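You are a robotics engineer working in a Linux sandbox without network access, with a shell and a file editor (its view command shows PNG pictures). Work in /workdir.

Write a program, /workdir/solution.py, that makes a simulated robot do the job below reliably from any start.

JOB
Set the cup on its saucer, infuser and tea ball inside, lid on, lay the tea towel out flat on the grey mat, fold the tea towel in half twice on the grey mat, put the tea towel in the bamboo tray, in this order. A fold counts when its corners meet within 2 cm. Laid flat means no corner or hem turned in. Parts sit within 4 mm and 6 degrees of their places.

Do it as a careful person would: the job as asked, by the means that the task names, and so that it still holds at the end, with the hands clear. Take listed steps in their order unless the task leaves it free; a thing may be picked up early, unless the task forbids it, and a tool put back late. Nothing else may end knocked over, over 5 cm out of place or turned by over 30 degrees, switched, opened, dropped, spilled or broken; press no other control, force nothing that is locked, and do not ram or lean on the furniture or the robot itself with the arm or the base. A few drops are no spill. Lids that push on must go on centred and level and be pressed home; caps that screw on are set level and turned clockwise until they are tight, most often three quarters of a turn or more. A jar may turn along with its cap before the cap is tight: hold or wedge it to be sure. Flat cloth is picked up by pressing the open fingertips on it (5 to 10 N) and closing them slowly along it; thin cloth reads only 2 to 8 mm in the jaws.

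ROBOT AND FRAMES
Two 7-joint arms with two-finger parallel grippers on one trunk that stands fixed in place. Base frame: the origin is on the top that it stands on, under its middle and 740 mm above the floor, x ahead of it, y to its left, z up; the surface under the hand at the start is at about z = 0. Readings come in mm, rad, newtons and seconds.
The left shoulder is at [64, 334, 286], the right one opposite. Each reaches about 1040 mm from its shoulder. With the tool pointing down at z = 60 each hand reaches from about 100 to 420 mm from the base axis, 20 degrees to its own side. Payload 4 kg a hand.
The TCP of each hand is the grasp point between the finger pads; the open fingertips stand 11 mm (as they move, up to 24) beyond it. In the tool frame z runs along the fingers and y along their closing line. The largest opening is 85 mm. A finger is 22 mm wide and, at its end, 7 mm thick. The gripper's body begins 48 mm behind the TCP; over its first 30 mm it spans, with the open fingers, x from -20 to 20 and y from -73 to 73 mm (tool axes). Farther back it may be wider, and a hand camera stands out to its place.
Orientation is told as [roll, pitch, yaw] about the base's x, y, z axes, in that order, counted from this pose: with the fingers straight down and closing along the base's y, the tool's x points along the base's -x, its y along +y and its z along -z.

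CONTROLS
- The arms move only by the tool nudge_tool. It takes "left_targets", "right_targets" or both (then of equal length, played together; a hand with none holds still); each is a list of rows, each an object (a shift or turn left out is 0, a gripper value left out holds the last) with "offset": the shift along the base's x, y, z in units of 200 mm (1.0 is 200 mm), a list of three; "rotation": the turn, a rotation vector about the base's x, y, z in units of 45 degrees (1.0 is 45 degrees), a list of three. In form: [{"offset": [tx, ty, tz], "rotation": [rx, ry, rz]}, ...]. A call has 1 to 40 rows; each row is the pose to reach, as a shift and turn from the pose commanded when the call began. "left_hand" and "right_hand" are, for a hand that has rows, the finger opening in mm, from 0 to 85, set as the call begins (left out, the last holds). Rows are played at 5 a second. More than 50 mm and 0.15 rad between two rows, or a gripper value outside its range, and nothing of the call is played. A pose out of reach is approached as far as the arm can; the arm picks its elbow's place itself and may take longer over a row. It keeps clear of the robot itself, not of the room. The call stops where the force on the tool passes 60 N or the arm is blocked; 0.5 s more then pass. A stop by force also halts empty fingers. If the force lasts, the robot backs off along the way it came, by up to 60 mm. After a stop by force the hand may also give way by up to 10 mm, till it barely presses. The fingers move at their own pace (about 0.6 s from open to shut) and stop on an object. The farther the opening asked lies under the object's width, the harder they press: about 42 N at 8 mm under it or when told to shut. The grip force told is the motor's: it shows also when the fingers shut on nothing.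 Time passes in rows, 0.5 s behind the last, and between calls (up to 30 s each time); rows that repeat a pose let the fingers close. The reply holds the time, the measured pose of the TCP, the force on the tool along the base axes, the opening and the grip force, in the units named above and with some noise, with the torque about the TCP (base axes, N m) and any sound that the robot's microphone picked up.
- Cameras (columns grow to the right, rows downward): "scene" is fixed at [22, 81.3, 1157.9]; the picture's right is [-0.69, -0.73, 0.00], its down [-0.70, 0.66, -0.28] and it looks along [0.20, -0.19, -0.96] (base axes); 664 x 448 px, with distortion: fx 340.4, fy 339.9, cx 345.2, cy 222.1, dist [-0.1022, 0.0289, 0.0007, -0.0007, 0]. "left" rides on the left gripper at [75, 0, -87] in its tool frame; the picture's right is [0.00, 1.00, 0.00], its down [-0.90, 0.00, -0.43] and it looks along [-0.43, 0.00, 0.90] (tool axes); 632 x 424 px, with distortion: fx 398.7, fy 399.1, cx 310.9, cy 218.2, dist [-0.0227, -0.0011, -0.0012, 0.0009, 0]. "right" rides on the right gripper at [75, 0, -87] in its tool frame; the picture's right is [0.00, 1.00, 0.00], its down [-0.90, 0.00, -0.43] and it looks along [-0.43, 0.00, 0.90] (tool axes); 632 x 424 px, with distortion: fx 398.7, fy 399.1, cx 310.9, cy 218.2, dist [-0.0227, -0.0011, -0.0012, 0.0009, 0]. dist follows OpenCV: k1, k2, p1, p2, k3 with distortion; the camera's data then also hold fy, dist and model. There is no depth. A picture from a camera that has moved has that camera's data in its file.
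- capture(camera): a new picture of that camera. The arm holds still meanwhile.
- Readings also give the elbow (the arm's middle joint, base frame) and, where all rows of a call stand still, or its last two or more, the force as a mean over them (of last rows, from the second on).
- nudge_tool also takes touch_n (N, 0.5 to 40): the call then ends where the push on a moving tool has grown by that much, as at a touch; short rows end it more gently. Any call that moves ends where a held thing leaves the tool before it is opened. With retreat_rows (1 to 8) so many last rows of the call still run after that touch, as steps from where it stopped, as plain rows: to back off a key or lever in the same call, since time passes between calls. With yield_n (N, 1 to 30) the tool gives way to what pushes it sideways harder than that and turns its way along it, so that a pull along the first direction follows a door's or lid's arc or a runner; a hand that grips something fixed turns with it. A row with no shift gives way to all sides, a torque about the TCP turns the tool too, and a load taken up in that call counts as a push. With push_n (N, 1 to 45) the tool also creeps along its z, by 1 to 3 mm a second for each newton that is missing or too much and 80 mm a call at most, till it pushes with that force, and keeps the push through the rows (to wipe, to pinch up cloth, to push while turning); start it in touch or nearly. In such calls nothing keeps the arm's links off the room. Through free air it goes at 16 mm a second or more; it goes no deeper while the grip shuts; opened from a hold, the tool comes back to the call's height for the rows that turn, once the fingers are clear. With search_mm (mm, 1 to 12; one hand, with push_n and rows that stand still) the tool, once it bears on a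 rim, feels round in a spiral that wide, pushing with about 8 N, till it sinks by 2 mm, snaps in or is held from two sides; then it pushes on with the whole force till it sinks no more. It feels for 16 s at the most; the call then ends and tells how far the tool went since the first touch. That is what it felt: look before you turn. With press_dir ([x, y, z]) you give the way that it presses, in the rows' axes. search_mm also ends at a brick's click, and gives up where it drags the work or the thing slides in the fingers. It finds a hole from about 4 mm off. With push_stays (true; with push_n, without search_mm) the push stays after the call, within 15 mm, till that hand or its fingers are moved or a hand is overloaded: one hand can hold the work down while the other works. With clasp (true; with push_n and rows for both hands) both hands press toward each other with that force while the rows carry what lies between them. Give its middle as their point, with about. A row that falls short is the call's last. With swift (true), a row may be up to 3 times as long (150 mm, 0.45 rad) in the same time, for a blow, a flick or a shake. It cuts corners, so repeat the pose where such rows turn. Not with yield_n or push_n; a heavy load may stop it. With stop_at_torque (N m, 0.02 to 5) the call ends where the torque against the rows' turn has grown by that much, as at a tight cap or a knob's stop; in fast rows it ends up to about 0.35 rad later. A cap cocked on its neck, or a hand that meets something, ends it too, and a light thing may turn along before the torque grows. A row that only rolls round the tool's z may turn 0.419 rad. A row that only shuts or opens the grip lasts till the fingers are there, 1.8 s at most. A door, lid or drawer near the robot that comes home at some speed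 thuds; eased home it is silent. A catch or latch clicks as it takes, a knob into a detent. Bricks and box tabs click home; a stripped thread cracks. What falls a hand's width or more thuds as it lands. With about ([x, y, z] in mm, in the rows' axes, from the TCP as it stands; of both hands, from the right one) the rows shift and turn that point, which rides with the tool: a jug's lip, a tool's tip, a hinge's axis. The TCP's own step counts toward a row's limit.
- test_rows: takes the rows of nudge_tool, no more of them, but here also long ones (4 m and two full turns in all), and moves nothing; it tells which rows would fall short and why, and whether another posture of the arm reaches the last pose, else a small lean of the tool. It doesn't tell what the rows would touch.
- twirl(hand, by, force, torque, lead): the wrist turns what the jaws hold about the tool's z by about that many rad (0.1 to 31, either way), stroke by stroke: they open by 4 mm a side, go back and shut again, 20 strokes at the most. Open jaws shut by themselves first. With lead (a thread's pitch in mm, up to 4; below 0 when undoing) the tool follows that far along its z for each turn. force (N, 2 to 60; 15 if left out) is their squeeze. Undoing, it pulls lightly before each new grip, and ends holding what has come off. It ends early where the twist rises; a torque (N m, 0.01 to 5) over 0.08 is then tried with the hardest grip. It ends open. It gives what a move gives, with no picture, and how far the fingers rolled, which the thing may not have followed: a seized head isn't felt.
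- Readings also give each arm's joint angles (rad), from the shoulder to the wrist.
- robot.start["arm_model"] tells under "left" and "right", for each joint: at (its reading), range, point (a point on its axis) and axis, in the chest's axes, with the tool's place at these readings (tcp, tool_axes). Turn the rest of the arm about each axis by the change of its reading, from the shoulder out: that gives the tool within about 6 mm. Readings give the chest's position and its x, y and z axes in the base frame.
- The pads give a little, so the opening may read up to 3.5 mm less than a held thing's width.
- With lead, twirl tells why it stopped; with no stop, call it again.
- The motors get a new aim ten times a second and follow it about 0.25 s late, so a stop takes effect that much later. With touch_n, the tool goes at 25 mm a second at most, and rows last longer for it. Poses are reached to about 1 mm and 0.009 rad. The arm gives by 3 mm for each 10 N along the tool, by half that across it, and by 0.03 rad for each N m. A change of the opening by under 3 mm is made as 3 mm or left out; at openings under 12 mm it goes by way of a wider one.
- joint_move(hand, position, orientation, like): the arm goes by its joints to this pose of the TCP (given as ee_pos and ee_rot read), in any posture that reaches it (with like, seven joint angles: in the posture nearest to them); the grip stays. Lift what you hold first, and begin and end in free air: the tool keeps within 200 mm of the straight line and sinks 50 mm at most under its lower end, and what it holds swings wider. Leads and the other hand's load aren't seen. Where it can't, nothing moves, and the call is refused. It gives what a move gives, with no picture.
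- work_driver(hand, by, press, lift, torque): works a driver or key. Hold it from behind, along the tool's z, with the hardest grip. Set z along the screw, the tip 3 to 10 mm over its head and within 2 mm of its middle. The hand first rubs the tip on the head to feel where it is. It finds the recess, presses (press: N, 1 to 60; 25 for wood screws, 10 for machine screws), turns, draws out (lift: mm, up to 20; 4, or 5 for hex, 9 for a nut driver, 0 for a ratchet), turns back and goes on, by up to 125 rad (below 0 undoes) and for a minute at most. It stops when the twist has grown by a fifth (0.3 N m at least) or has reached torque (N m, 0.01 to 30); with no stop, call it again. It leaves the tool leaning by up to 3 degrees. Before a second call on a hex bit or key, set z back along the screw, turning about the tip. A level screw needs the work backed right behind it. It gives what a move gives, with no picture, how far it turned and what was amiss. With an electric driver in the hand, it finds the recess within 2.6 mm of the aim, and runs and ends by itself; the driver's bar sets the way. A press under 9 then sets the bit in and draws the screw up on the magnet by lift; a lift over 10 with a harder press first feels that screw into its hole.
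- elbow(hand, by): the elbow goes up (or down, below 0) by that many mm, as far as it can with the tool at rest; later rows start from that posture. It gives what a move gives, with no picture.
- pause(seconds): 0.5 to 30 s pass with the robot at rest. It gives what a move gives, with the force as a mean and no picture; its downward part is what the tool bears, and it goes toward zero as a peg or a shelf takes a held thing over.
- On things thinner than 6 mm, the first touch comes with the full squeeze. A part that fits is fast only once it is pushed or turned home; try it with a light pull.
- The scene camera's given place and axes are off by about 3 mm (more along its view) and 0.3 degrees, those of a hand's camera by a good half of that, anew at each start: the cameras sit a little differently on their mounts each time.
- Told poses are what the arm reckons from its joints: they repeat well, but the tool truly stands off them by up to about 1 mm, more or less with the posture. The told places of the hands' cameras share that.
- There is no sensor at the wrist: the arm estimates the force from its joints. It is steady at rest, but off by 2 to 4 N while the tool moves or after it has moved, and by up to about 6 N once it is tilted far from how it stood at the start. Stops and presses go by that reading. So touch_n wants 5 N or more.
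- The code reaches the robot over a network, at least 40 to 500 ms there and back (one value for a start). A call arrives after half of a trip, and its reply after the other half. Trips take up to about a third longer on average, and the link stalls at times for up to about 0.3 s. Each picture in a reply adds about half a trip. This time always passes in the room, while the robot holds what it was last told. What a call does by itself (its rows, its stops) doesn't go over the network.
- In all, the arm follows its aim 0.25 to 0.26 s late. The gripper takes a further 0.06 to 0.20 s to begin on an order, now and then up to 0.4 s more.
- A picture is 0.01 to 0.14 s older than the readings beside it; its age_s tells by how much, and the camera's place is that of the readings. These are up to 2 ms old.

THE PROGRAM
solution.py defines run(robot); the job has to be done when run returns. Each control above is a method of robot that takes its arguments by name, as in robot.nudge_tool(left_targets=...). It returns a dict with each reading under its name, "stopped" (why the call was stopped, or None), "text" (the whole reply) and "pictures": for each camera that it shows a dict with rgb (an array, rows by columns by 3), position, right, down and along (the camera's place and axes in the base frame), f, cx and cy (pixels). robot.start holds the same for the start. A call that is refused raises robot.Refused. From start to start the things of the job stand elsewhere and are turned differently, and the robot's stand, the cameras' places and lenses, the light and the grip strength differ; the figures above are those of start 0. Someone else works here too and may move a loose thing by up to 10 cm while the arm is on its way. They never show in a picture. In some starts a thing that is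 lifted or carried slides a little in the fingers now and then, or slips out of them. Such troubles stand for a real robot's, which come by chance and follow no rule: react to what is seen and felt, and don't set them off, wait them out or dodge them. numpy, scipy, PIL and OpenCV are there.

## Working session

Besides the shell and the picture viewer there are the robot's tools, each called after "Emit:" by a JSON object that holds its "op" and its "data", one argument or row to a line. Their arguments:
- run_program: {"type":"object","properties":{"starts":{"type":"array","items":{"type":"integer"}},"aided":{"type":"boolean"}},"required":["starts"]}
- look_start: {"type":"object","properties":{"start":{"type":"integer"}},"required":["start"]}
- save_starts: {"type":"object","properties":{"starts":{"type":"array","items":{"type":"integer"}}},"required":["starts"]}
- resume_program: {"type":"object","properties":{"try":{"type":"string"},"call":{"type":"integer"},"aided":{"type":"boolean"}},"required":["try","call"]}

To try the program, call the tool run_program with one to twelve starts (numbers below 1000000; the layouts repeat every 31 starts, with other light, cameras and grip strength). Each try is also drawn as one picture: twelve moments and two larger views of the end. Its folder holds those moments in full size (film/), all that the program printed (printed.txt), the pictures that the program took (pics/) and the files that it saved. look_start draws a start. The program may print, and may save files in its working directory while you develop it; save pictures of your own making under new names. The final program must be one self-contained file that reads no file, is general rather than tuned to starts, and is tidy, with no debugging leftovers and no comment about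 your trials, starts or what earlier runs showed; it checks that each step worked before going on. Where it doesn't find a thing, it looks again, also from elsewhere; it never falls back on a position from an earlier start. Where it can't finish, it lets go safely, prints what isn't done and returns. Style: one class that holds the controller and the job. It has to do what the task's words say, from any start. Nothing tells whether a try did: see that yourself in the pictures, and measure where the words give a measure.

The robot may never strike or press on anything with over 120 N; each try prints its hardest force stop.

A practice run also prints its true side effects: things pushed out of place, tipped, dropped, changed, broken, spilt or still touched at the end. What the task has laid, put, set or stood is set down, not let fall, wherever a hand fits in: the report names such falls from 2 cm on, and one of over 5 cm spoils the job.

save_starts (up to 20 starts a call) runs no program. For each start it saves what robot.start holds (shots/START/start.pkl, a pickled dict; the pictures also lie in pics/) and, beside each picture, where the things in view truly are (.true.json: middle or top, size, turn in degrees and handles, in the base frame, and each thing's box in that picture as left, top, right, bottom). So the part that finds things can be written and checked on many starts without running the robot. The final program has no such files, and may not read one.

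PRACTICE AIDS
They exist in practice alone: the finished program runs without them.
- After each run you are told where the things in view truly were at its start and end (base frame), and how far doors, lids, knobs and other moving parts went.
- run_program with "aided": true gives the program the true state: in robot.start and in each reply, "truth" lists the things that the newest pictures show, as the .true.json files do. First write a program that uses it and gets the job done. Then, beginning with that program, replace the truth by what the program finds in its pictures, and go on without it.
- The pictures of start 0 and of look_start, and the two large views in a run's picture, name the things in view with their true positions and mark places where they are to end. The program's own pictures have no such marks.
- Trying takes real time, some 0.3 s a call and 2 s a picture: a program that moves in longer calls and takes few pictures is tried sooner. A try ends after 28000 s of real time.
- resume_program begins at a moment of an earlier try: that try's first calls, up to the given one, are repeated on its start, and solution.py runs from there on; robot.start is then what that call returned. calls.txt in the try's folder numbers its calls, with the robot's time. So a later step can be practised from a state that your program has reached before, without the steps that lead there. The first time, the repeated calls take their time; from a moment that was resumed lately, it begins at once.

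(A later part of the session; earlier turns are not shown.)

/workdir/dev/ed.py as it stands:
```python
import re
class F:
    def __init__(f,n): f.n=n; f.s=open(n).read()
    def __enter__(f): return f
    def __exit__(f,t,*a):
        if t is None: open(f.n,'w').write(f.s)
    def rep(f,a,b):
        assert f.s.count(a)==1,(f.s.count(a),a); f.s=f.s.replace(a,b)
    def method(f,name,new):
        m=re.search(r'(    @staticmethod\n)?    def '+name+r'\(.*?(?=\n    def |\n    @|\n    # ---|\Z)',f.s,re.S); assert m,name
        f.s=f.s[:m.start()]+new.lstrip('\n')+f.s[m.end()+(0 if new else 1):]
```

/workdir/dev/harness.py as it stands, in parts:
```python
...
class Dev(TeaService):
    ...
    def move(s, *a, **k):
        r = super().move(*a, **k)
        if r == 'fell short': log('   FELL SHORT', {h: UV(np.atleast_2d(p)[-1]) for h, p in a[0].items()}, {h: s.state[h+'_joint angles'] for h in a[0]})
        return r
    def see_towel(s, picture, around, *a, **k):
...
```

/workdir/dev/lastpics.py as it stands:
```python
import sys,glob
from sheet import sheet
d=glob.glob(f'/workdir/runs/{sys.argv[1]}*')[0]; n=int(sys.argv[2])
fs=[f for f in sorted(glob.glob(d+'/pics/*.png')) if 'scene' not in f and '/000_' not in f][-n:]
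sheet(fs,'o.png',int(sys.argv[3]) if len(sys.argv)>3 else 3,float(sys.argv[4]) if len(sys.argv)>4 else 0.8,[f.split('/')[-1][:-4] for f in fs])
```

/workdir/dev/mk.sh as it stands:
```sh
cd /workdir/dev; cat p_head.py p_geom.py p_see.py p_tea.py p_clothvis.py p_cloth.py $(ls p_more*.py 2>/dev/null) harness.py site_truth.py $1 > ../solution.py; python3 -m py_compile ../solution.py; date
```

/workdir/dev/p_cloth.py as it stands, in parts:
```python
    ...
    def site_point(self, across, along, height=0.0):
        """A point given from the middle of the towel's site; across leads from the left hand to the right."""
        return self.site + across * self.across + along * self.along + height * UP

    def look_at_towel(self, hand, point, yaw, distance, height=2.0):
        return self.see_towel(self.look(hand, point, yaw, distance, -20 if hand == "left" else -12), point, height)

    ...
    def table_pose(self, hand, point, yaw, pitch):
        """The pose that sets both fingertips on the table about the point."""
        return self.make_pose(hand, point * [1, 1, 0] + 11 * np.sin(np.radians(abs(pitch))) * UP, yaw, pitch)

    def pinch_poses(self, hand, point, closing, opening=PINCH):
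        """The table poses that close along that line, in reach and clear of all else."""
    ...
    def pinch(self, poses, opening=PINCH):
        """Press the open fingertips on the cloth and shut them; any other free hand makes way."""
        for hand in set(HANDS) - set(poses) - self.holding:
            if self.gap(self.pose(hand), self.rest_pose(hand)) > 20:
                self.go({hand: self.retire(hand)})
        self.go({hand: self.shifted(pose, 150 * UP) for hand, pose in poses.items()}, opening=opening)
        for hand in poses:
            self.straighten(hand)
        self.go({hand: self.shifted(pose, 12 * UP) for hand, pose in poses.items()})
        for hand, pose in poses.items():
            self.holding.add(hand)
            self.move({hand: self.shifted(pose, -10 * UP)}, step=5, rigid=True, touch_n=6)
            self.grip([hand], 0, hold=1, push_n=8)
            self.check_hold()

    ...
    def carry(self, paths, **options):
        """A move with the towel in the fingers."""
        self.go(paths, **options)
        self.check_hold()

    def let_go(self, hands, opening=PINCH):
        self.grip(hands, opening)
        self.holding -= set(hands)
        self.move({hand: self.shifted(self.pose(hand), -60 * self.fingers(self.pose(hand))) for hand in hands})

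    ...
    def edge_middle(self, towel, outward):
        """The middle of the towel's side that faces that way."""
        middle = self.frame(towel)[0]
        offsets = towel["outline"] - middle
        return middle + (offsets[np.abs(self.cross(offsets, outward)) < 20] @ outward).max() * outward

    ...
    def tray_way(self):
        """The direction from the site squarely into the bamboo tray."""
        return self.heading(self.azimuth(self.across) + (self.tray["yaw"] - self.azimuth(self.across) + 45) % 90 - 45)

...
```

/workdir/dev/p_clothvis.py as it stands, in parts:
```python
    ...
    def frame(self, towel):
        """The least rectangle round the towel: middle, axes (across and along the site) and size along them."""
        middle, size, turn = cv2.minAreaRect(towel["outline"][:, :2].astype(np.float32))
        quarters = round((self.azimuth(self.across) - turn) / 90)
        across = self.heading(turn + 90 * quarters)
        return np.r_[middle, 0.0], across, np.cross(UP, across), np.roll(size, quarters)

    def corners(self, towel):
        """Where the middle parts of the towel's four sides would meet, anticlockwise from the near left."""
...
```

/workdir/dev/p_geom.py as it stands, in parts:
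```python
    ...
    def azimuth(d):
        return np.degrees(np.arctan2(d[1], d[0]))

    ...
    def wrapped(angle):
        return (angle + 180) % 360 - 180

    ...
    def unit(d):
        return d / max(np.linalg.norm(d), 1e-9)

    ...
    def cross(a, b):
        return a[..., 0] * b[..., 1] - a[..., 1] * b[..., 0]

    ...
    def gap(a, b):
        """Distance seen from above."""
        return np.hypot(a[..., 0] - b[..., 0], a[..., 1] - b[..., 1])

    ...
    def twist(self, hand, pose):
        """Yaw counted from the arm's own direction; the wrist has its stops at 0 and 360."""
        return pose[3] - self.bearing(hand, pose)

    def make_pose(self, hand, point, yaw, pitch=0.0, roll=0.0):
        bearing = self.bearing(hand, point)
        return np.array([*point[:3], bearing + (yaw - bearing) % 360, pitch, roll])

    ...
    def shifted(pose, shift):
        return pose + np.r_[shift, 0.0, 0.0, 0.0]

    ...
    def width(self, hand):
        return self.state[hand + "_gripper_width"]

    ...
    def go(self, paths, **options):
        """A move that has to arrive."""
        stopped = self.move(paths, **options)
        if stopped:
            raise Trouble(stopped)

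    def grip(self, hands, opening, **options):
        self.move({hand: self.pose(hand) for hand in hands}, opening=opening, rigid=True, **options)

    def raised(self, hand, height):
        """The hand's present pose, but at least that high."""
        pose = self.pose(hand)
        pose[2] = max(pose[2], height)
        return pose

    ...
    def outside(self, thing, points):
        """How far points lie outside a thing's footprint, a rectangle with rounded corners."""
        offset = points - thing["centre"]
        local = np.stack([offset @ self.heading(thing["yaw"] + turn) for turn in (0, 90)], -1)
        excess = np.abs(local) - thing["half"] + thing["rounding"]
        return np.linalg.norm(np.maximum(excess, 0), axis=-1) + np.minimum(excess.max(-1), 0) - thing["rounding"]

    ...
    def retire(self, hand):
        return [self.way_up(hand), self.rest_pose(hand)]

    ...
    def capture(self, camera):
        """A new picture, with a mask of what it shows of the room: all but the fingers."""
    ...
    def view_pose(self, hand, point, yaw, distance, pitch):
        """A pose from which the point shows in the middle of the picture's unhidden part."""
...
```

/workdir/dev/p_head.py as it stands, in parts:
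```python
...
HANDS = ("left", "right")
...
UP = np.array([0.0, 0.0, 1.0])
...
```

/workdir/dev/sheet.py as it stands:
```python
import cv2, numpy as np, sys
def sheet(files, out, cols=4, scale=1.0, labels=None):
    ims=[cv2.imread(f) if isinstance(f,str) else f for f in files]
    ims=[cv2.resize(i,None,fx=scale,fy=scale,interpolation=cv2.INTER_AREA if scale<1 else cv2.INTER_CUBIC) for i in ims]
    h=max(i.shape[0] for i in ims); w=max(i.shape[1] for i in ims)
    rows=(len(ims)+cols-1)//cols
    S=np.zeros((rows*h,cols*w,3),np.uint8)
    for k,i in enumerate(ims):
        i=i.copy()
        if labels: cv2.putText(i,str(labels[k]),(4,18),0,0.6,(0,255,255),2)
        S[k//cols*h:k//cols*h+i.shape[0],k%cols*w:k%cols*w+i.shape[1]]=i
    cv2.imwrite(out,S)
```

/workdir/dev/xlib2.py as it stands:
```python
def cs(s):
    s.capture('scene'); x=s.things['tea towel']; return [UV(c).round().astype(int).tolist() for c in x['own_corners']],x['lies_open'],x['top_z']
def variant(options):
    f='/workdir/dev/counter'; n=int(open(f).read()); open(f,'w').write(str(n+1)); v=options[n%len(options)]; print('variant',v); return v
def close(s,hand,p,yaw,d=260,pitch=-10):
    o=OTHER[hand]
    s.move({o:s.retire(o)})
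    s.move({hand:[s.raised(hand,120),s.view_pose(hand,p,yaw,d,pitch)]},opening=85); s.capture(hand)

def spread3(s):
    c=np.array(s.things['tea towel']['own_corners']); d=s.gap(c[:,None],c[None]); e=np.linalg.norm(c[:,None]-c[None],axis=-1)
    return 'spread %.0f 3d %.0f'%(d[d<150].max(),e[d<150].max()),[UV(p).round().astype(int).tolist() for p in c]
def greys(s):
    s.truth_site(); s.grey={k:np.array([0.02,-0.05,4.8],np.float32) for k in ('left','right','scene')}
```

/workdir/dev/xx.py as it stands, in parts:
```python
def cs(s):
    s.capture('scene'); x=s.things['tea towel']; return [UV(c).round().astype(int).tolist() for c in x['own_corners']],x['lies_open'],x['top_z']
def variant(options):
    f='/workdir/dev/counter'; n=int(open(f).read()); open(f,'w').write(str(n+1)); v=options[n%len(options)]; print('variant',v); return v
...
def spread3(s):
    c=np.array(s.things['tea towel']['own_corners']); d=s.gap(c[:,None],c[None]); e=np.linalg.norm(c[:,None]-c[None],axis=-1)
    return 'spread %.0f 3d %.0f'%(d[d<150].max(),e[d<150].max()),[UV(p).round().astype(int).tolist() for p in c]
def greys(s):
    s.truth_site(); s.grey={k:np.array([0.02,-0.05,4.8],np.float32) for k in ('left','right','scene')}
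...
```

```bash
cd /workdir/dev; python3 lastpics.py 091 6 3 0.85; cut -c1-150 ../runs/091_start1/log.txt | grep -v cap | head -22
```

```text
site [396.4 128.4   0. ]
   seen 1 whole True area 0.246 [([413, 102], 0.52)]
#3 t=243.8  R[351.8 236.9 149.2] tw275 [-0.  0.] w66.4 F[1 0 0] E[361. -22. 662.]
#4 t=245.3  R[352.3 236.8  13.5] tw275 [0. 0.] w66.4 F[0 0 0] E[379.  61. 607.]
#5 t=247.3  R[352.8 235.9  -2. ] tw275 [-0.  0.] w66.4 F[ 0 -1  2] E[380.  71. 598.] stopped in row 5 (right hand): the force on the tool changed by a
#6 t=250.4  R[353.7 238.5   4.6] tw275 [0. 1.] w6.4 F[1 0 8] E[379.  67. 602.]
#9 t=255.1  L[403.4 321.8 152.8] tw305 [35. -0.] w85.1 F[ 0 -1  0]
#10 t=260.3  R[515.8 203.2  48.4] tw210 [ 0. -1.] w6.1 F[-1 -1 -1] E[405.  32. 619.]
#13 t=263.6  R[618.3 202.8  51.4] tw220 [ 0. -0.] w6.1 F[ 0  2 -1] E[460.  30. 593.]
#16 t=267.4  R[728.1 200.6  17.9] tw228 [-0.  0.] w6.4 F[-2  0  3] E[531.  35. 533.]
#19 t=270.2  R[729.5 200.2  13.1] tw228 [-0.  0.] w6.4 F[1 1 2] E[533.  36. 531.] stopped in row 4 (right hand): the force on the tool changed by as m
#20 t=271.6  R[728.1 200.7  10.1] tw228 [-0.  0.] w25.3 F[1 0 0] E[532.  37. 530.]
#21 t=273.0  R[728.1 201.1   6.2] tw228 [-0.  0.] w45.6 F[0 0 4] E[534.  37. 527.]
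#22 t=274.7  R[727.8 200.6  -0.1] tw228 [-0.  0.] w70.7 F[0 0 3] E[536.  38. 524.]
#25 t=276.9  R[727.7 200.7  -0.2] tw228 [-0. -0.] w70.7 F[0 0 3] E[536.  38. 524.]
#26 t=278.1  R[727.4 200.7  58.2] tw228 [-0.  0.] w70.4 F[ 0 -1 -1] E[520.  25. 552.]
#27 t=280.4  L[402.6 322.4 159.8] tw305 [35. -0.] w85.1 F[ 0 -2  0] R[727.7 200.3 159.2] tw228 [-0.  0.] w70.4 F[ 1  0 -1] E[499.   4. 585.]
#28 t=284.1  L[144.8 462.5 240. ] tw180 [-0. -0.] w85.1 F[ 0 -1  0] R[688.4 212.8 241.2] tw225 [-12.   0.] w85.1 F[ 1  0 -1] E[455. -55. 641.]
   seen 2 whole True area 0.198 []
real 165
```

View /workdir/dev/o.png

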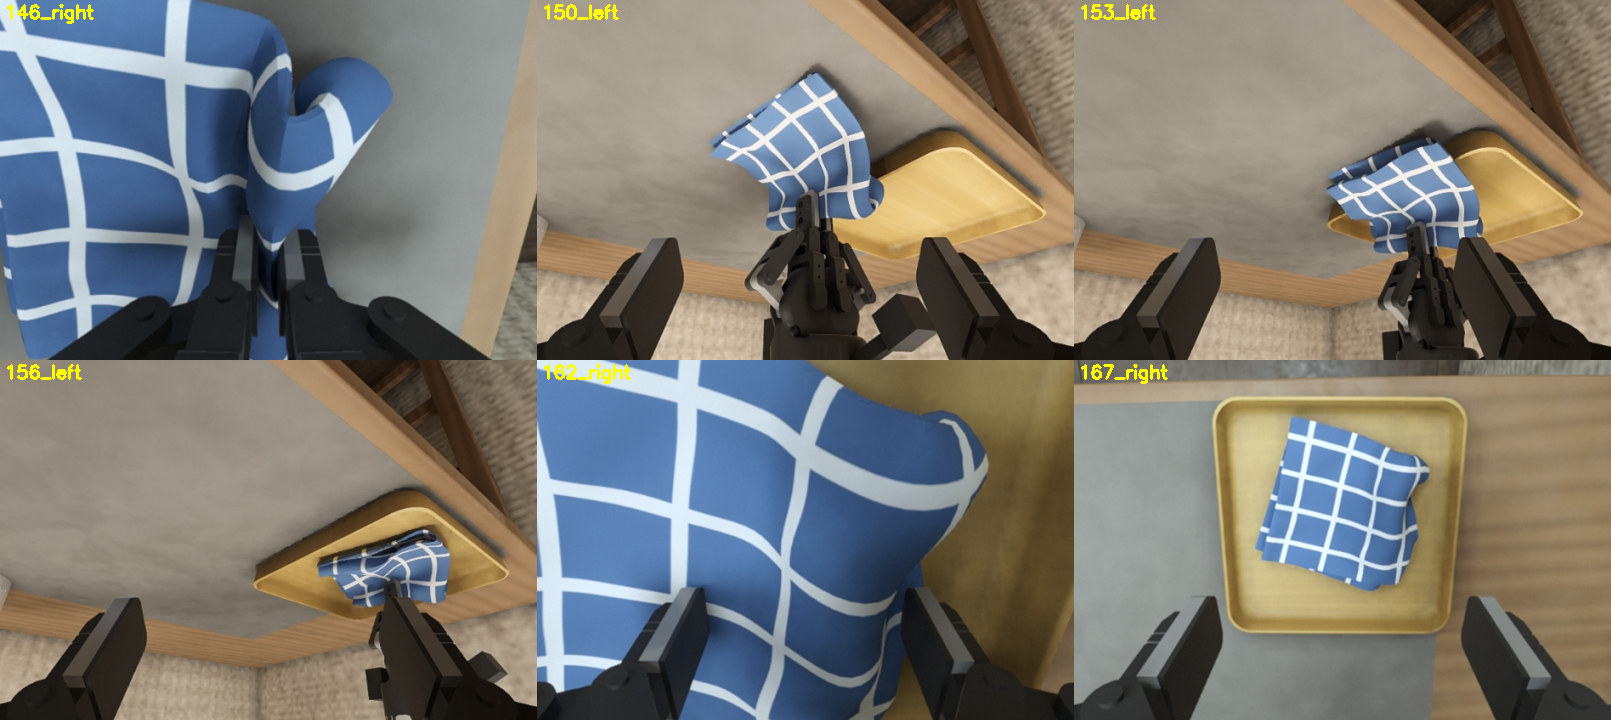

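```bash
cd /workdir/dev; cat > x9.py <<'E'
def turn(s, stack):
    middle, across, _, _ = s.frame(stack)
    pose = s.table_pose("right", middle, s.azimuth(across) + 180, 0)
    goal = s.tray["centre"] - 255 * s.tray_way()
    s.go({"right": [s.shifted(pose, 150 * UP), s.shifted(pose, 5 * UP)]},opening=85)
    s.move({"right": s.shifted(pose, -25 * UP)}, step=5, rigid=True, touch_n=5)
    turned = s.pose("right") + [0, 0, 0, s.wrapped(s.azimuth(s.tray_way()) - s.azimuth(across)) + 90, 0, 0]
    s.go({"right": [np.r_[goal[:2], turned[2:]]]}, step=15, rigid=True, push_n=5)
    return s.look_at_towel("right", goal, turned[3], 380, 10)
def tow(s, stack, inside=24, W=62, z=50, end=55, off=-15, push=5, rev=True):
    middle, across, along, size = s.frame(stack); way=s.tray_way(); side=np.cross(UP,way)
    pose = s.table_pose("right", s.edge_middle(stack,across) - inside*across+off*along, s.azimuth(across)-90,0)
    s.pinch({"right": pose}, W); print('w',s.width('right'),s.pose('right')[2],cs(s)); s.capture('right')
    def course(*places):
        return [s.make_pose("right", s.tray["centre"] + ahead * way + off*side+height * UP, s.azimuth(way)-90) for ahead, height in places]
    s.go({'left':s.view_pose('left',s.tray['centre']-170*way+20*UP,s.azimuth(way)-50,330,35)},opening=85)
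    s.carry({"right": course((-175,z*.7),(-150, z))}, step=15); print(cs(s)); s.capture('left')
    c=np.array(s.things['tea towel']['own_corners'])
    if s.gap(c[:,None],c[None]).max()>70: return
    s.carry({"right": course((-70, z))}, step=15); print(cs(s)); s.capture('left')
    s.carry({"right": course((-10, 32), (end, 16))}, step=15); print(cs(s)); s.capture('left')
    s.move({'right':s.shifted(s.pose('right'),-15*UP)},step=4,touch_n=5,rigid=True)
    for w in (25,45,W): s.grip(['right'],w,hold=1,push_n=push)
    print(cs(s)); s.capture('right')
    s.let_go(["right"], W)
    t = s.look_at_towel("right", s.tray["centre"], s.azimuth(way) - 90, 370, 14)
    print(spread3(s),s.frame(t)[3],s.things['tea towel']['top_z'],s.outside(s.tray,t['outline']).max())
def experiment(s):
    greys(s); v=variant([dict(),dict(inside=36,W=60,off=0)])
    t=s.see_towel(s.capture('right'),s.site_point(-40,70),10); print(cs(s))
    if s.frame(t)[3][0]<s.frame(t)[3][1]: t=turn(s,t); print('turned at call',s.n,cs(s))
    tow(s,t,**v)
E
cat xlib2.py x9.py > xx.py; bash mk.sh xx.py; echo 0 > counter
```

```text
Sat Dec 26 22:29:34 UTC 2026
```

Emit:
{"op": "resume_program", "data": {
  "try": "067_start1",
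  "call": 104,
  "aided": true
}}

```text
start 1: the program ran to its end; ended at 292 s after 36 calls; force stops 0; side effects: none; picture: runs/092_start1/film.png
truly, at the start (base frame, mm): wooden saucer middle [117.0, -133.0, 8.0], turned -60.0 degrees; tall tea cup middle [160.0, 39.0, 39.0], turned 42.0 degrees; tea infuser middle [99.0, 108.0, 29.0], turned 42.0 degrees; tea ball middle [170.0, 171.0, 16.0], turned 42.0 degrees; tea cup lid middle [231.0, 103.0, 19.0], turned 42.0 degrees; tea towel middle [531.0, -667.0, 18.0], its own corners [[549.0, -780.0, 1.0], [497.0, -696.0, 3.0], [507.0, -511.0, 1.0], [498.0, -713.0, 6.0]], 20% lying open; grey mat top [300.0, -223.0, 0.0], turned 135.0 degrees; towel basket top [629.0, -344.0, 4.0], turned 134.0 degrees; bamboo tray middle [629.0, -344.0, 14.0], turned 134.0 degrees
truly, at the end (base frame, mm): wooden saucer middle [117.0, -133.0, 8.0], turned -60.0 degrees; tall tea cup middle [160.0, 39.0, 39.0], turned 42.0 degrees; tea infuser middle [99.0, 108.0, 29.0], turned 42.0 degrees; tea ball middle [170.0, 171.0, 16.0], turned 42.0 degrees; tea cup lid middle [231.0, 103.0, 19.0], turned 42.0 degrees; tea towel middle [616.0, -330.0, 9.0], its own corners [[604.0, -224.0, 6.0], [605.0, -225.0, 11.0], [612.0, -219.0, 14.0], [610.0, -221.0, 7.0]], 26% lying open; grey mat top [300.0, -223.0, 0.0], turned 135.0 degrees; towel basket top [629.0, -343.0, 4.0], turned 134.0 degrees; bamboo tray middle [629.0, -343.0, 14.0], turned 134.0 degrees; black tray middle [164.0, 103.0, 7.0], turned 132.0 degrees
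variant {}
([[420, 280, 1], [419, 280, 5], [431, 276, 9], [425, 279, 3]], 0.27, 16.0)
turned at call 8 ([[346, 275, 1], [346, 274, 5], [349, 285, 9], [346, 280, 3]], 0.26, 15.0)
w 7.7 3.4011639854070808 ([[363, 274, 1], [364, 272, 6], [366, 284, 10], [364, 279, 3]], 0.23, 29.0)
([[416, 265, 1], [417, 264, 5], [419, 275, 9], [418, 271, 3]], 0.21, 67.0)
([[492, 263, 1], [492, 263, 5], [494, 274, 9], [493, 269, 2]], 0.21, 73.0)
([[605, 262, 6], [606, 262, 11], [607, 271, 13], [607, 268, 7]], 0.23, 37.0)
([[585, 269, 6], [587, 269, 11], [588, 277, 14], [587, 274, 7]], 0.26, 24.0)
('spread 9 3d 12', [[585, 269, 6], [587, 269, 11], [588, 278, 14], [588, 275, 7]]) [174.3 154.1] 23.0 -18.149979277418723
```

```bash
cd /workdir/dev; python3 lastpics.py 092 6 3 0.85; cut -c1-150 ../runs/092_start1/log.txt | grep -v cap | head -22
```

```text
site [396.4 128.4   0. ]
   seen 1 whole True area 0.246 [([413, 102], 0.5)]
#3 t=243.3  R[348.  197.8   5.7] tw95 [-0.  0.] w85.1 F[-1  0  0] E[327.  59. 620.]
#4 t=245.4  R[348.5 197.2  -9.5] tw95 [0. 0.] w85.1 F[0 0 2] E[332.  71. 611.] stopped in row 6 (right hand): the force on the tool changed by as much
#5 t=249.0  R[432.2 207.3  -9.9] tw200 [-0. -0.] w85.6 F[-1  1  6] E[463.  36. 586.]
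#6 t=251.4  L[144.9 463.6 240.2] tw180 [-0.  0.] w85.1 F[0 1 1] R[432.9 206.1 157.7] tw200 [ 0. -0.] w85.1 F[ 0  0 -2] E[423. -61. 658.]
#7 t=252.6  L[144.9 463.5 240.1] tw180 [-0.  0.] w85.1 F[0 1 1] R[433.1 218.9 251. ] tw200 [-12.   0.] w85.1 F[ 0  1 -2] E[ 378. -139.  691.]
   seen 2 whole True area 0.245 [([524, 276], 0.41)]
#10 t=255.4  R[496.1 190.2 148.6] tw208 [ 0. -0.] w62.4 F[0 0 0] E[451. -71. 649.]
#11 t=256.9  R[496.3 189.9  12.8] tw208 [-0.  0.] w62.4 F[-1  0 -1] E[489.  -2. 595.]
#12 t=258.8  R[495.6 190.1  -2.2] tw208 [-0.  0.] w62.4 F[-1  0  1] E[493.   8. 587.] stopped in row 5 (right hand): the force on the tool changed by 
#13 t=261.1  R[495.9 192.1   3.4] tw208 [-1. -0.] w7.7 F[0 1 8] E[493.   2. 590.]
#16 t=265.9  L[424.1 321.9 153.8] tw305 [35. -0.] w85.1 F[ 0 -2  0]
#17 t=267.8  R[537.8 187.1  44.5] tw214 [0. 0.] w7.7 F[0 1 0] E[500. -28. 602.]
#20 t=271.0  R[618.  187.9  50.6] tw221 [-0.  0.] w7.7 F[ 0  1 -1] E[536. -43. 581.]
#23 t=274.9  R[742.3 185.   15.3] tw230 [ 0. -0.] w7.7 F[0 1 0] E[599. -41. 511.]
#26 t=277.7  R[743.1 185.8   8.3] tw230 [-0.  0.] w7.7 F[0 0 1] E[600. -40. 507.] stopped in row 4 (right hand): the force on the tool changed by as m
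#27 t=279.1  R[742.9 185.3   7.1] tw230 [-0.  0.] w25.6 F[ 1 -1  3] E[600. -40. 507.]
#28 t=280.6  R[743.  185.7   4.7] tw230 [ 0. -0.] w45.6 F[ 0 -1  3] E[601. -40. 505.]
#29 t=282.2  R[742.9 185.3   1.3] tw230 [ 0. -0.] w62.1 F[ 0 -1  4] E[602. -40. 503.]
#32 t=284.4  R[742.7 185.4   1.3] tw230 [ 0. -0.] w62.1 F[ 0 -1  4] E[602. -40. 503.]
#33 t=285.7  R[742.7 185.1  59.7] tw230 [ 0. -0.] w61.6 F[-1  0  0] E[587. -50. 532.]
```

View /workdir/dev/o.png

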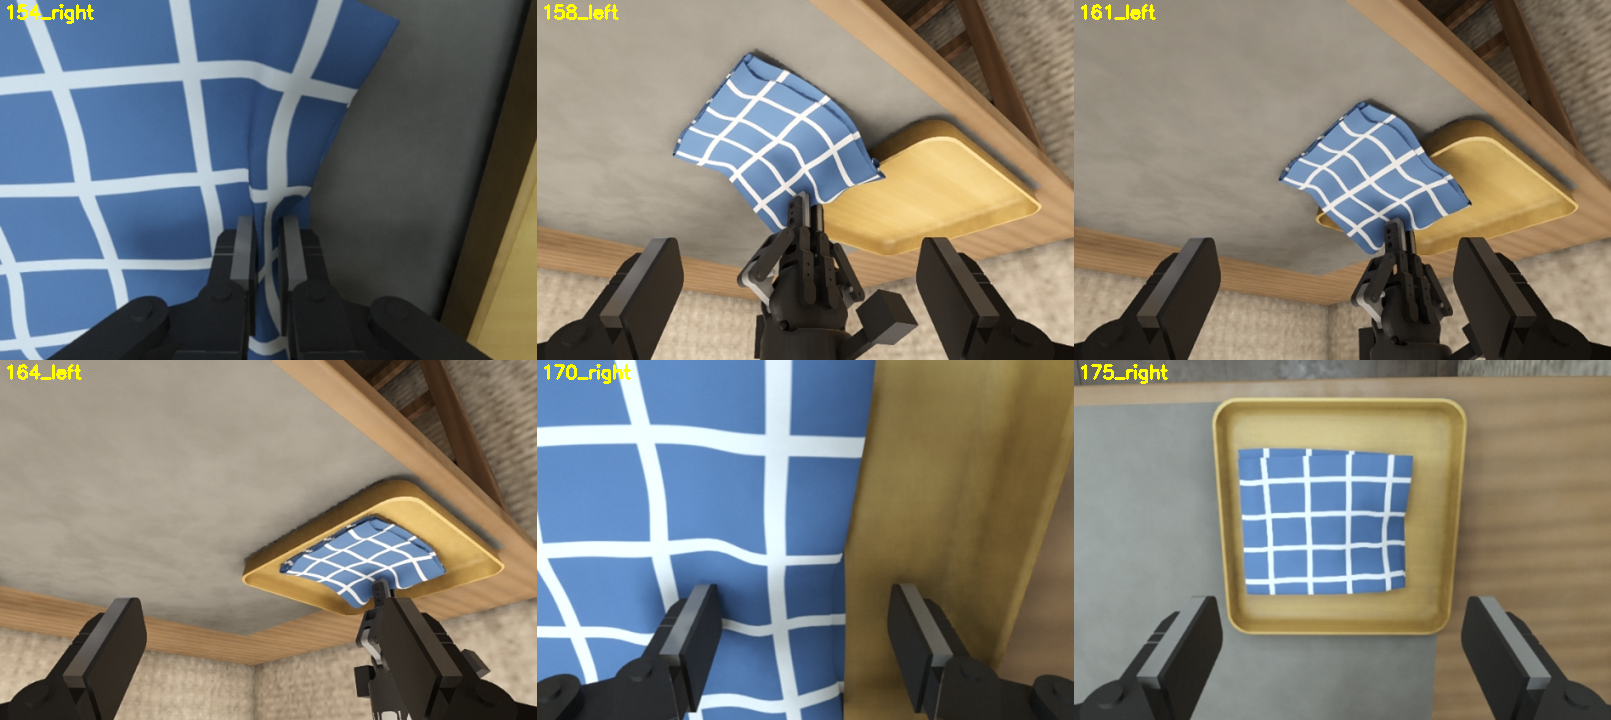

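```bash
cd /workdir/dev; cat > xa.py <<'E'
def side(s,hand,p,yaw,d=230,pitch=35):
    s.move({hand:[s.raised(hand,120),s.view_pose(hand,p,yaw,d,pitch)]},opening=85); s.capture(hand)
def best(s,hand,p,d,W=0): return min(s.pinch_poses(hand,p,d,W),key=lambda q:abs(q[4])+abs(s.twist(hand,q)-180)/20)
def hold(s,hand,p,d):
    pose=best(s,hand,p,d,60)
    s.go({hand:[s.raised(hand,120),s.shifted(pose,120*UP),s.shifted(pose,12*UP)]},opening=60)
    s.move({hand:s.shifted(pose,-15*UP)},step=5,rigid=True,touch_n=8)
def sweep(s,hand,p,d,z=2.5,a=-60,b=12,push=None):
    pose=best(s,hand,p+a*d,d)
    s.go({hand:[s.raised(hand,100),s.shifted(pose,100*UP),s.shifted(pose,15*UP),s.shifted(pose,z*UP)]},opening=0,hold=1)
    s.move({hand:[s.shifted(pose,(b-a)*d+z*UP)]},step=10,**({'push_n':push} if push else {}))
    s.go({hand:s.raised(hand,80)})
def experiment(s):
    greys(s); U,V=s.across,s.along
    t=s.see_towel(s.capture('left'),s.site); c=s.corners(t); print(cs(s))
    s.move({'left':s.retire('left')})
    hold(s,'right',c.mean(0)+40*U,V)
    sweep(s,'left',c[3],s.unit(V-U),a=-70,b=10); print('hover',cs(s))
    sweep(s,'left',c[3],s.unit(V-U),a=-60,b=10,push=3); print('press',cs(s))
    side(s,'left',c[3]+20*U-20*V,s.azimuth(U+0.6*V))
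    s.move({h:s.retire(h) for h in HANDS})
    hold(s,'left',c.mean(0)-20*U,V)
    sweep(s,'right',c[1]-12*U,-V,a=-70,b=12); print('hover',cs(s))
    sweep(s,'right',c[1]-12*U,-V,a=-70,b=12,push=3); print('press',cs(s))
    sweep(s,'right',c[1]+14*V,U,a=-150,b=12,push=3); print('along',cs(s))
    side(s,'right',c[1]-50*U+20*V,s.azimuth(-U+0.3*V),260,25)
E
cat xlib2.py xa.py > xx.py; bash mk.sh xx.py
```

```text
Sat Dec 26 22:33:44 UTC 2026
```

Emit:
{"op": "resume_program", "data": {
  "try": "083_start35",
  "call": 152,
  "aided": true
}}

```text
start 35: the program ran to its end; ended at 341 s after 27 calls; force stops 0; side effects: blue towel is still touched; picture: runs/093_start35/film.png
truly, at the start (base frame, mm): wooden saucer middle [97.0, -142.0, 8.0], turned 165.0 degrees; tall tea cup middle [191.0, 7.0, 39.0], turned 44.0 degrees; tea infuser middle [127.0, 74.0, 29.0], turned 44.0 degrees; tea ball middle [196.0, 139.0, 16.0], turned 44.0 degrees; tea cup lid middle [260.0, 73.0, 19.0], turned 44.0 degrees; tea towel middle [512.0, -586.0, 18.0], its own corners [[546.0, -692.0, 4.0], [526.0, -596.0, 1.0], [499.0, -438.0, 1.0], [518.0, -613.0, 33.0]], 21% lying open; grey mat top [301.0, -223.0, 0.0], turned 135.0 degrees; towel basket top [612.0, -324.0, 4.0], turned 136.0 degrees; bamboo tray middle [612.0, -324.0, 14.0], turned 136.0 degrees; black tray middle [192.0, 71.0, 7.0], turned 134.0 degrees
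truly, at the end (base frame, mm): wooden saucer middle [97.0, -142.0, 8.0], turned 165.0 degrees; tall tea cup middle [98.0, -143.0, 40.0], turned 44.0 degrees; tea cup lid middle [95.0, -142.0, 94.0], turned 44.0 degrees; tea towel middle [382.0, -129.0, 2.0], its own corners [[600.0, -126.0, 4.0], [429.0, 86.0, 17.0], [166.0, -116.0, 12.0], [338.0, -352.0, 11.0]], 93% lying open; grey mat top [301.0, -223.0, 0.0], turned 135.0 degrees; towel basket top [612.0, -324.0, 4.0], turned 136.0 degrees; black tray middle [192.0, 71.0, 7.0], turned 134.0 degrees; bamboo tray middle [612.0, -324.0, 14.0], turned 136.0 degrees
([[543, 301, 2], [272, 286, 17], [232, -31, 11], [524, -49, 10]], 0.97, 17.0)
hover ([[501, 329, 5], [274, 340, 21], [211, 13, 11], [503, -21, 9]], 0.88, 27.0)
press ([[513, 335, 4], [243, 363, 19], [199, 35, 12], [488, -10, 11]], 0.93, 19.0)
hover ([[513, 335, 4], [243, 364, 17], [199, 35, 12], [488, -10, 11]], 0.93, 17.0)
press ([[513, 335, 4], [243, 364, 17], [199, 35, 12], [488, -10, 11]], 0.93, 17.0)
EXC hifted(pose,100*UP),s.shifted(pose,15*UP),s.shifted(pose,z*UP)]},opening=0,hold=1)
    ~~~~^^^^^^^^^^^^^^^^^^^^^^^^^^^^^^^^^^^^^^^^^^^^^^^^^^^^^^^^^^^^^^^^^^^^^^^^^^^^^^^^^^^^^^^^^^^^^^^^^^^^^^^^^^^^^^^^
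  File "solution.py", line 243, in go
    raise Trouble(stopped)
<run_path>.Trouble: fell short
```

```bash
cd /workdir/dev; python3 lastpics.py 093 2 2 1.3; cut -c1-120 ../runs/093_start35/log.txt | grep -v cap | head -42
```

```text
site [379.4 128.4   0. ]
   seen 1 whole True area 0.956 [([544, 303], 0.36), ([231, -35], 0.45), ([525, -53], 0.56)]
#3 t=290.1  L[144.6 462.6 239.6] tw180 [0. 0.] w85.3 F[-2  2  1]
#4 t=293.6  R[431.3 133.4  11.6] tw115 [0. 1.] w60.3 F[1 1 1] E[368.  28. 633.]
#5 t=295.4  R[432.4 134.2  -3.8] tw116 [-0.  0.] w60.3 F[0 0 1] E[375.  39. 624.] stopped in row 6 (right hand): the for
#6 t=299.0  L[304.1 267.7   1.7] tw226 [-0. -0.] w0.0 F[-1  1  0]
#7 t=301.4  L[247.3 323.6   4. ] tw219 [-0.  0.] w0.0 F[-1 -3  0]
#8 t=302.5  L[247.1 324.2  79.1] tw219 [-0.  0.] w0.0 F[-1  0  0]
#10 t=304.6  L[296.9 273.3   2.7] tw225 [0. 0.] w0.0 F[0 2 1]
#11 t=306.7  L[247.6 324.5   1.5] tw219 [-0. -0.] w0.0 F[-1 -2  3]
#12 t=307.7  L[246.9 324.3  79.3] tw219 [-0. -0.] w0.0 F[-1  0 -1]
#14 t=313.8  L[217.6 261.9  79. ] tw33 [35.  0.] w85.3 F[-1  3  2]
#16 t=320.1  L[144.8 463.8 239.9] tw180 [-0.  0.] w84.8 F[-1  2  0] R[724.5 -31.5 299. ] tw180 [ 0. -1.] w60.3 F[ 0  0 -
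#17 t=323.5  L[372.6 132.8  12.3] tw194 [-0.  0.] w60.1 F[-1  2  1]
#18 t=325.3  L[372.  133.9  -3.4] tw194 [-0. -0.] w60.1 F[-1  1  2] stopped in row 6 (left hand): the force on the tool 
#19 t=328.7  R[515.2  22.    3. ] tw138 [ 0. -0.] w0.0 F[0 0 0] E[436. -25. 637.]
#20 t=331.0  R[516.5 -59.6   2.2] tw151 [-0. -0.] w0.0 F[1 0 0] E[466. -83. 645.]
#21 t=332.0  R[516.5 -59.9  79.8] tw151 [-0. -0.] w0.0 F[1 0 0] E[ 376. -121.  689.]
#23 t=334.1  R[515.7  22.    2.5] tw138 [-0.  0.] w0.0 F[0 1 0] E[441. -28. 637.]
#24 t=336.4  R[515.8 -59.5  -0.3] tw152 [-0. -0.] w0.0 F[2 2 3] E[470. -84. 644.]
#25 t=337.4  R[515.1 -59.8  78.8] tw152 [-0.  0.] w0.0 F[ 0  1 -2] E[ 379. -126.  688.]
#27 t=341.1  R[377.6 -33.8  58.1] tw213 [15. -0.] w0.0 F[1 0 0] E[371. -58. 674.]
   FELL SHORT {'right': array([377.7, -33.9,   5.3])} {'right': [0.197, 0.4, -0.236, 2.403, 0.316, 0.621, 0.077]}
Traceback (most recent call last):
  File "solution.py", line 1312, in run
    try: experiment(s)
         ~~~~~~~~~~^^^
  File "solution.py", line 1354, in experiment
    sweep(s,'right',c[1]+14*V,U,a=-150,b=12,push=3); print('along',cs(s))
    ~~~~~^^^^^^^^^^^^^^^^^^^^^^^^^^^^^^^^^^^^^^^^^^
  File "solution.py", line 1339, in sweep
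    s.go({hand:[s.raised(hand,100),s.shifted(pose,100*UP),s.shifted(pose,15*UP),s.shifted(pose,z*UP)]},opening=0,hold=1)
    ~~~~^^^^^^^^^^^^^^^^^^^^^^^^^^^^^^^^^^^^^^^^^^^^^^^^^^^^^^^^^^^^^^^^^^^^^^^^^^^^^^^^^^^^^^^^^^^^^^^^^^^^^^^^^^^^^^^^
  File "solution.py", line 243, in go
    raise Trouble(stopped)
<run_path>.Trouble: fell short

real 116
```

View /workdir/dev/o.png

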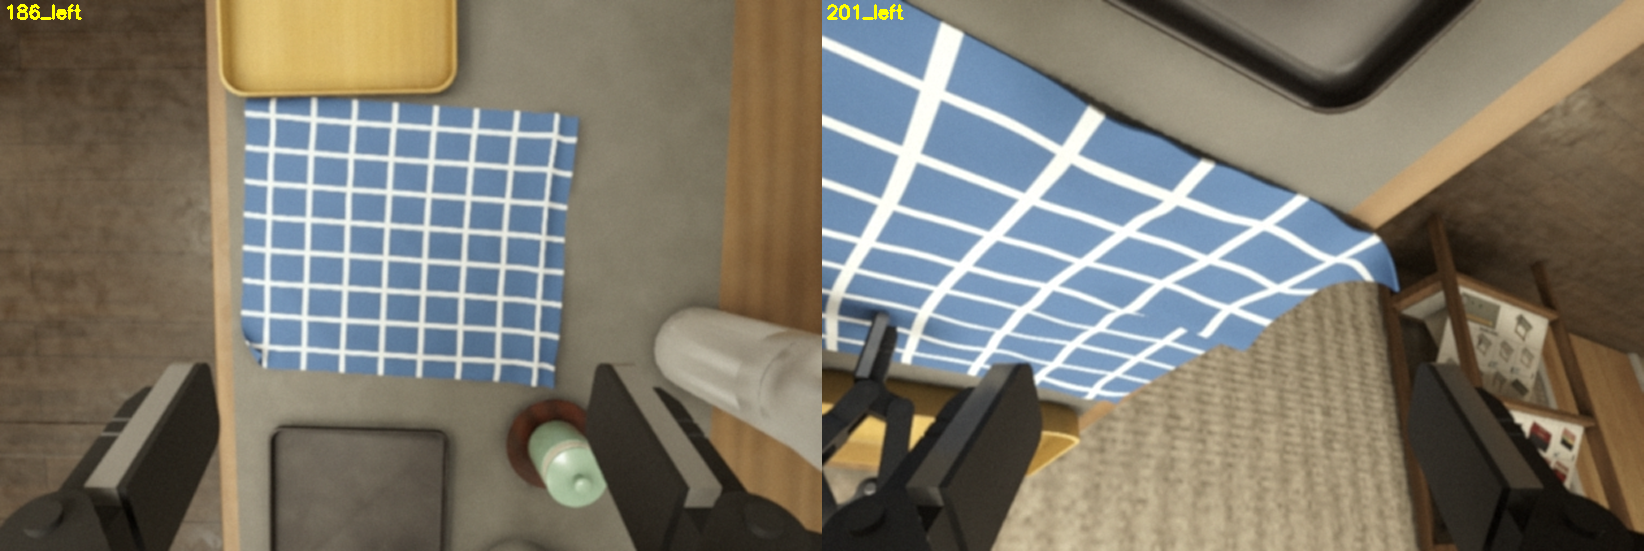

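```bash
cd /workdir/dev; python3 - <<'E'
from ed import F
with F('xa.py') as f:
    f.rep("touch_n=8)","touch_n=6)\n    s.move({hand:s.pose(hand)},hold=3,rigid=True,push_n=15,push_stays=True)")
    f.rep("def sweep(s,hand,p,d,z=2.5","def sweep(s,hand,p,d,z=3.5")
    f.rep("a=-150","a=-90")
E
cat xlib2.py xa.py > xx.py; bash mk.sh xx.py
```

```text
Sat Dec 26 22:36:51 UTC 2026
```

Emit:
{"op": "resume_program", "data": {
  "try": "083_start35",
  "call": 152,
  "aided": true
}}

```text
start 35: the program ran to its end; ended at 323 s after 18 calls; force stops 0; side effects: none; picture: runs/094_start35/film.png
truly, at the start (base frame, mm): wooden saucer middle [97.0, -142.0, 8.0], turned 165.0 degrees; tall tea cup middle [191.0, 7.0, 39.0], turned 44.0 degrees; tea infuser middle [127.0, 74.0, 29.0], turned 44.0 degrees; tea ball middle [196.0, 139.0, 16.0], turned 44.0 degrees; tea cup lid middle [260.0, 73.0, 19.0], turned 44.0 degrees; tea towel middle [512.0, -586.0, 18.0], its own corners [[546.0, -692.0, 4.0], [526.0, -596.0, 1.0], [499.0, -438.0, 1.0], [518.0, -613.0, 33.0]], 21% lying open; grey mat top [301.0, -223.0, 0.0], turned 135.0 degrees; towel basket top [612.0, -324.0, 4.0], turned 136.0 degrees; bamboo tray middle [612.0, -324.0, 14.0], turned 136.0 degrees; black tray middle [192.0, 71.0, 7.0], turned 134.0 degrees
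truly, at the end (base frame, mm): wooden saucer middle [97.0, -142.0, 8.0], turned 165.0 degrees; tall tea cup middle [98.0, -143.0, 40.0], turned 44.0 degrees; tea cup lid middle [95.0, -142.0, 94.0], turned 44.0 degrees; tea towel middle [373.0, -177.0, 2.0], its own corners [[596.0, -162.0, 4.0], [406.0, 39.0, 20.0], [151.0, -170.0, 12.0], [338.0, -398.0, 10.0]], 94% lying open; grey mat top [301.0, -223.0, 0.0], turned 135.0 degrees; towel basket top [612.0, -324.0, 4.0], turned 136.0 degrees; bamboo tray middle [612.0, -324.0, 14.0], turned 136.0 degrees; black tray middle [192.0, 71.0, 7.0], turned 134.0 degrees
([[543, 301, 2], [272, 286, 17], [232, -31, 11], [524, -49, 10]], 0.97, 17.0)
hover ([[543, 301, 2], [262, 304, 23], [233, -30, 11], [524, -47, 10]], 0.98, 23.0)
press ([[536, 307, 4], [260, 315, 20], [226, -13, 12], [520, -42, 10]], 0.94, 20.0)
EXC e 1335, in hold
    s.go({hand:[s.raised(hand,120),s.shifted(pose,120*UP),s.shifted(pose,12*UP)]},opening=60)
    ~~~~^^^^^^^^^^^^^^^^^^^^^^^^^^^^^^^^^^^^^^^^^^^^^^^^^^^^^^^^^^^^^^^^^^^^^^^^^^^^^^^^^^^^^
  File "solution.py", line 243, in go
    raise Trouble(stopped)
<run_path>.Trouble: fell short
```

```bash
cd /workdir/dev; python3 lastpics.py 094 2 2 1.3; cut -c1-100 ../runs/094_start35/log.txt | grep -v cap | head -42
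```

```text
site [379.4 128.4   0. ]
   seen 1 whole True area 0.956 [([544, 303], 0.36), ([231, -35], 0.45), ([525, -53], 0.56)]
#3 t=289.9  L[144.4 462.6 240.5] tw180 [0. 0.] w85.3 F[-2  2  0]
#4 t=293.5  R[431.6 133.2  11.4] tw116 [0. 0.] w60.3 F[1 0 0] E[369.  27. 634.]
#5 t=295.2  R[432.1 133.9  -3.7] tw116 [-0.  0.] w60.3 F[1 0 1] E[376.  39. 624.] stopped in row 6 (
#6 t=297.1  R[432.6 135.   -3.9] tw116 [-0. -0.] w60.3 F[-1  0 15] E[376.  40. 624.]
#7 t=300.7  L[304.  267.2   3.4] tw226 [ 0. -0.] w0.0 F[-2  2  2]
#8 t=303.0  L[247.2 323.9   3.8] tw219 [ 0. -0.] w0.0 F[-1  0 -1]
#9 t=304.2  L[247.1 324.1  79.7] tw219 [-0.  0.] w0.0 F[-1  1  0]
#11 t=306.2  L[297.1 274.3   3.2] tw225 [-0.  0.] w0.0 F[-2  3  1]
#12 t=308.4  L[247.9 323.8   1.6] tw219 [-0.  0.] w0.0 F[-1  2  0]
#13 t=309.4  L[247.  324.   78.6] tw219 [-0. -0.] w0.0 F[-2  2 -2]
#15 t=315.5  L[216.7 262.   79.1] tw33 [35.  0.] w84.8 F[-1  1  1]
#17 t=316.8  L[217.5 261.9 125.3] tw33 [35. -0.] w84.8 F[-1  2  1] R[431.9 134.3  83.1] tw115 [-0. -
#18 t=323.3  L[306.2 188.2 122. ] tw127 [15. -0.] w60.1 F[0 2 0]
   FELL SHORT {'left': array([371.5, 133.8,  12. ])} {'left': [1.288, 0.759, 0.384, 1.34, -0.061, 1.
Traceback (most recent call last):
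  File "solution.py", line 1312, in run
    try: experiment(s)
         ~~~~~~~~~~^^^
  File "solution.py", line 1352, in experiment
    hold(s,'left',c.mean(0)-20*U,V)
    ~~~~^^^^^^^^^^^^^^^^^^^^^^^^^^^
  File "solution.py", line 1335, in hold
    s.go({hand:[s.raised(hand,120),s.shifted(pose,120*UP),s.shifted(pose,12*UP)]},opening=60)
    ~~~~^^^^^^^^^^^^^^^^^^^^^^^^^^^^^^^^^^^^^^^^^^^^^^^^^^^^^^^^^^^^^^^^^^^^^^^^^^^^^^^^^^^^^
  File "solution.py", line 243, in go
    raise Trouble(stopped)
<run_path>.Trouble: fell short

real 70
```

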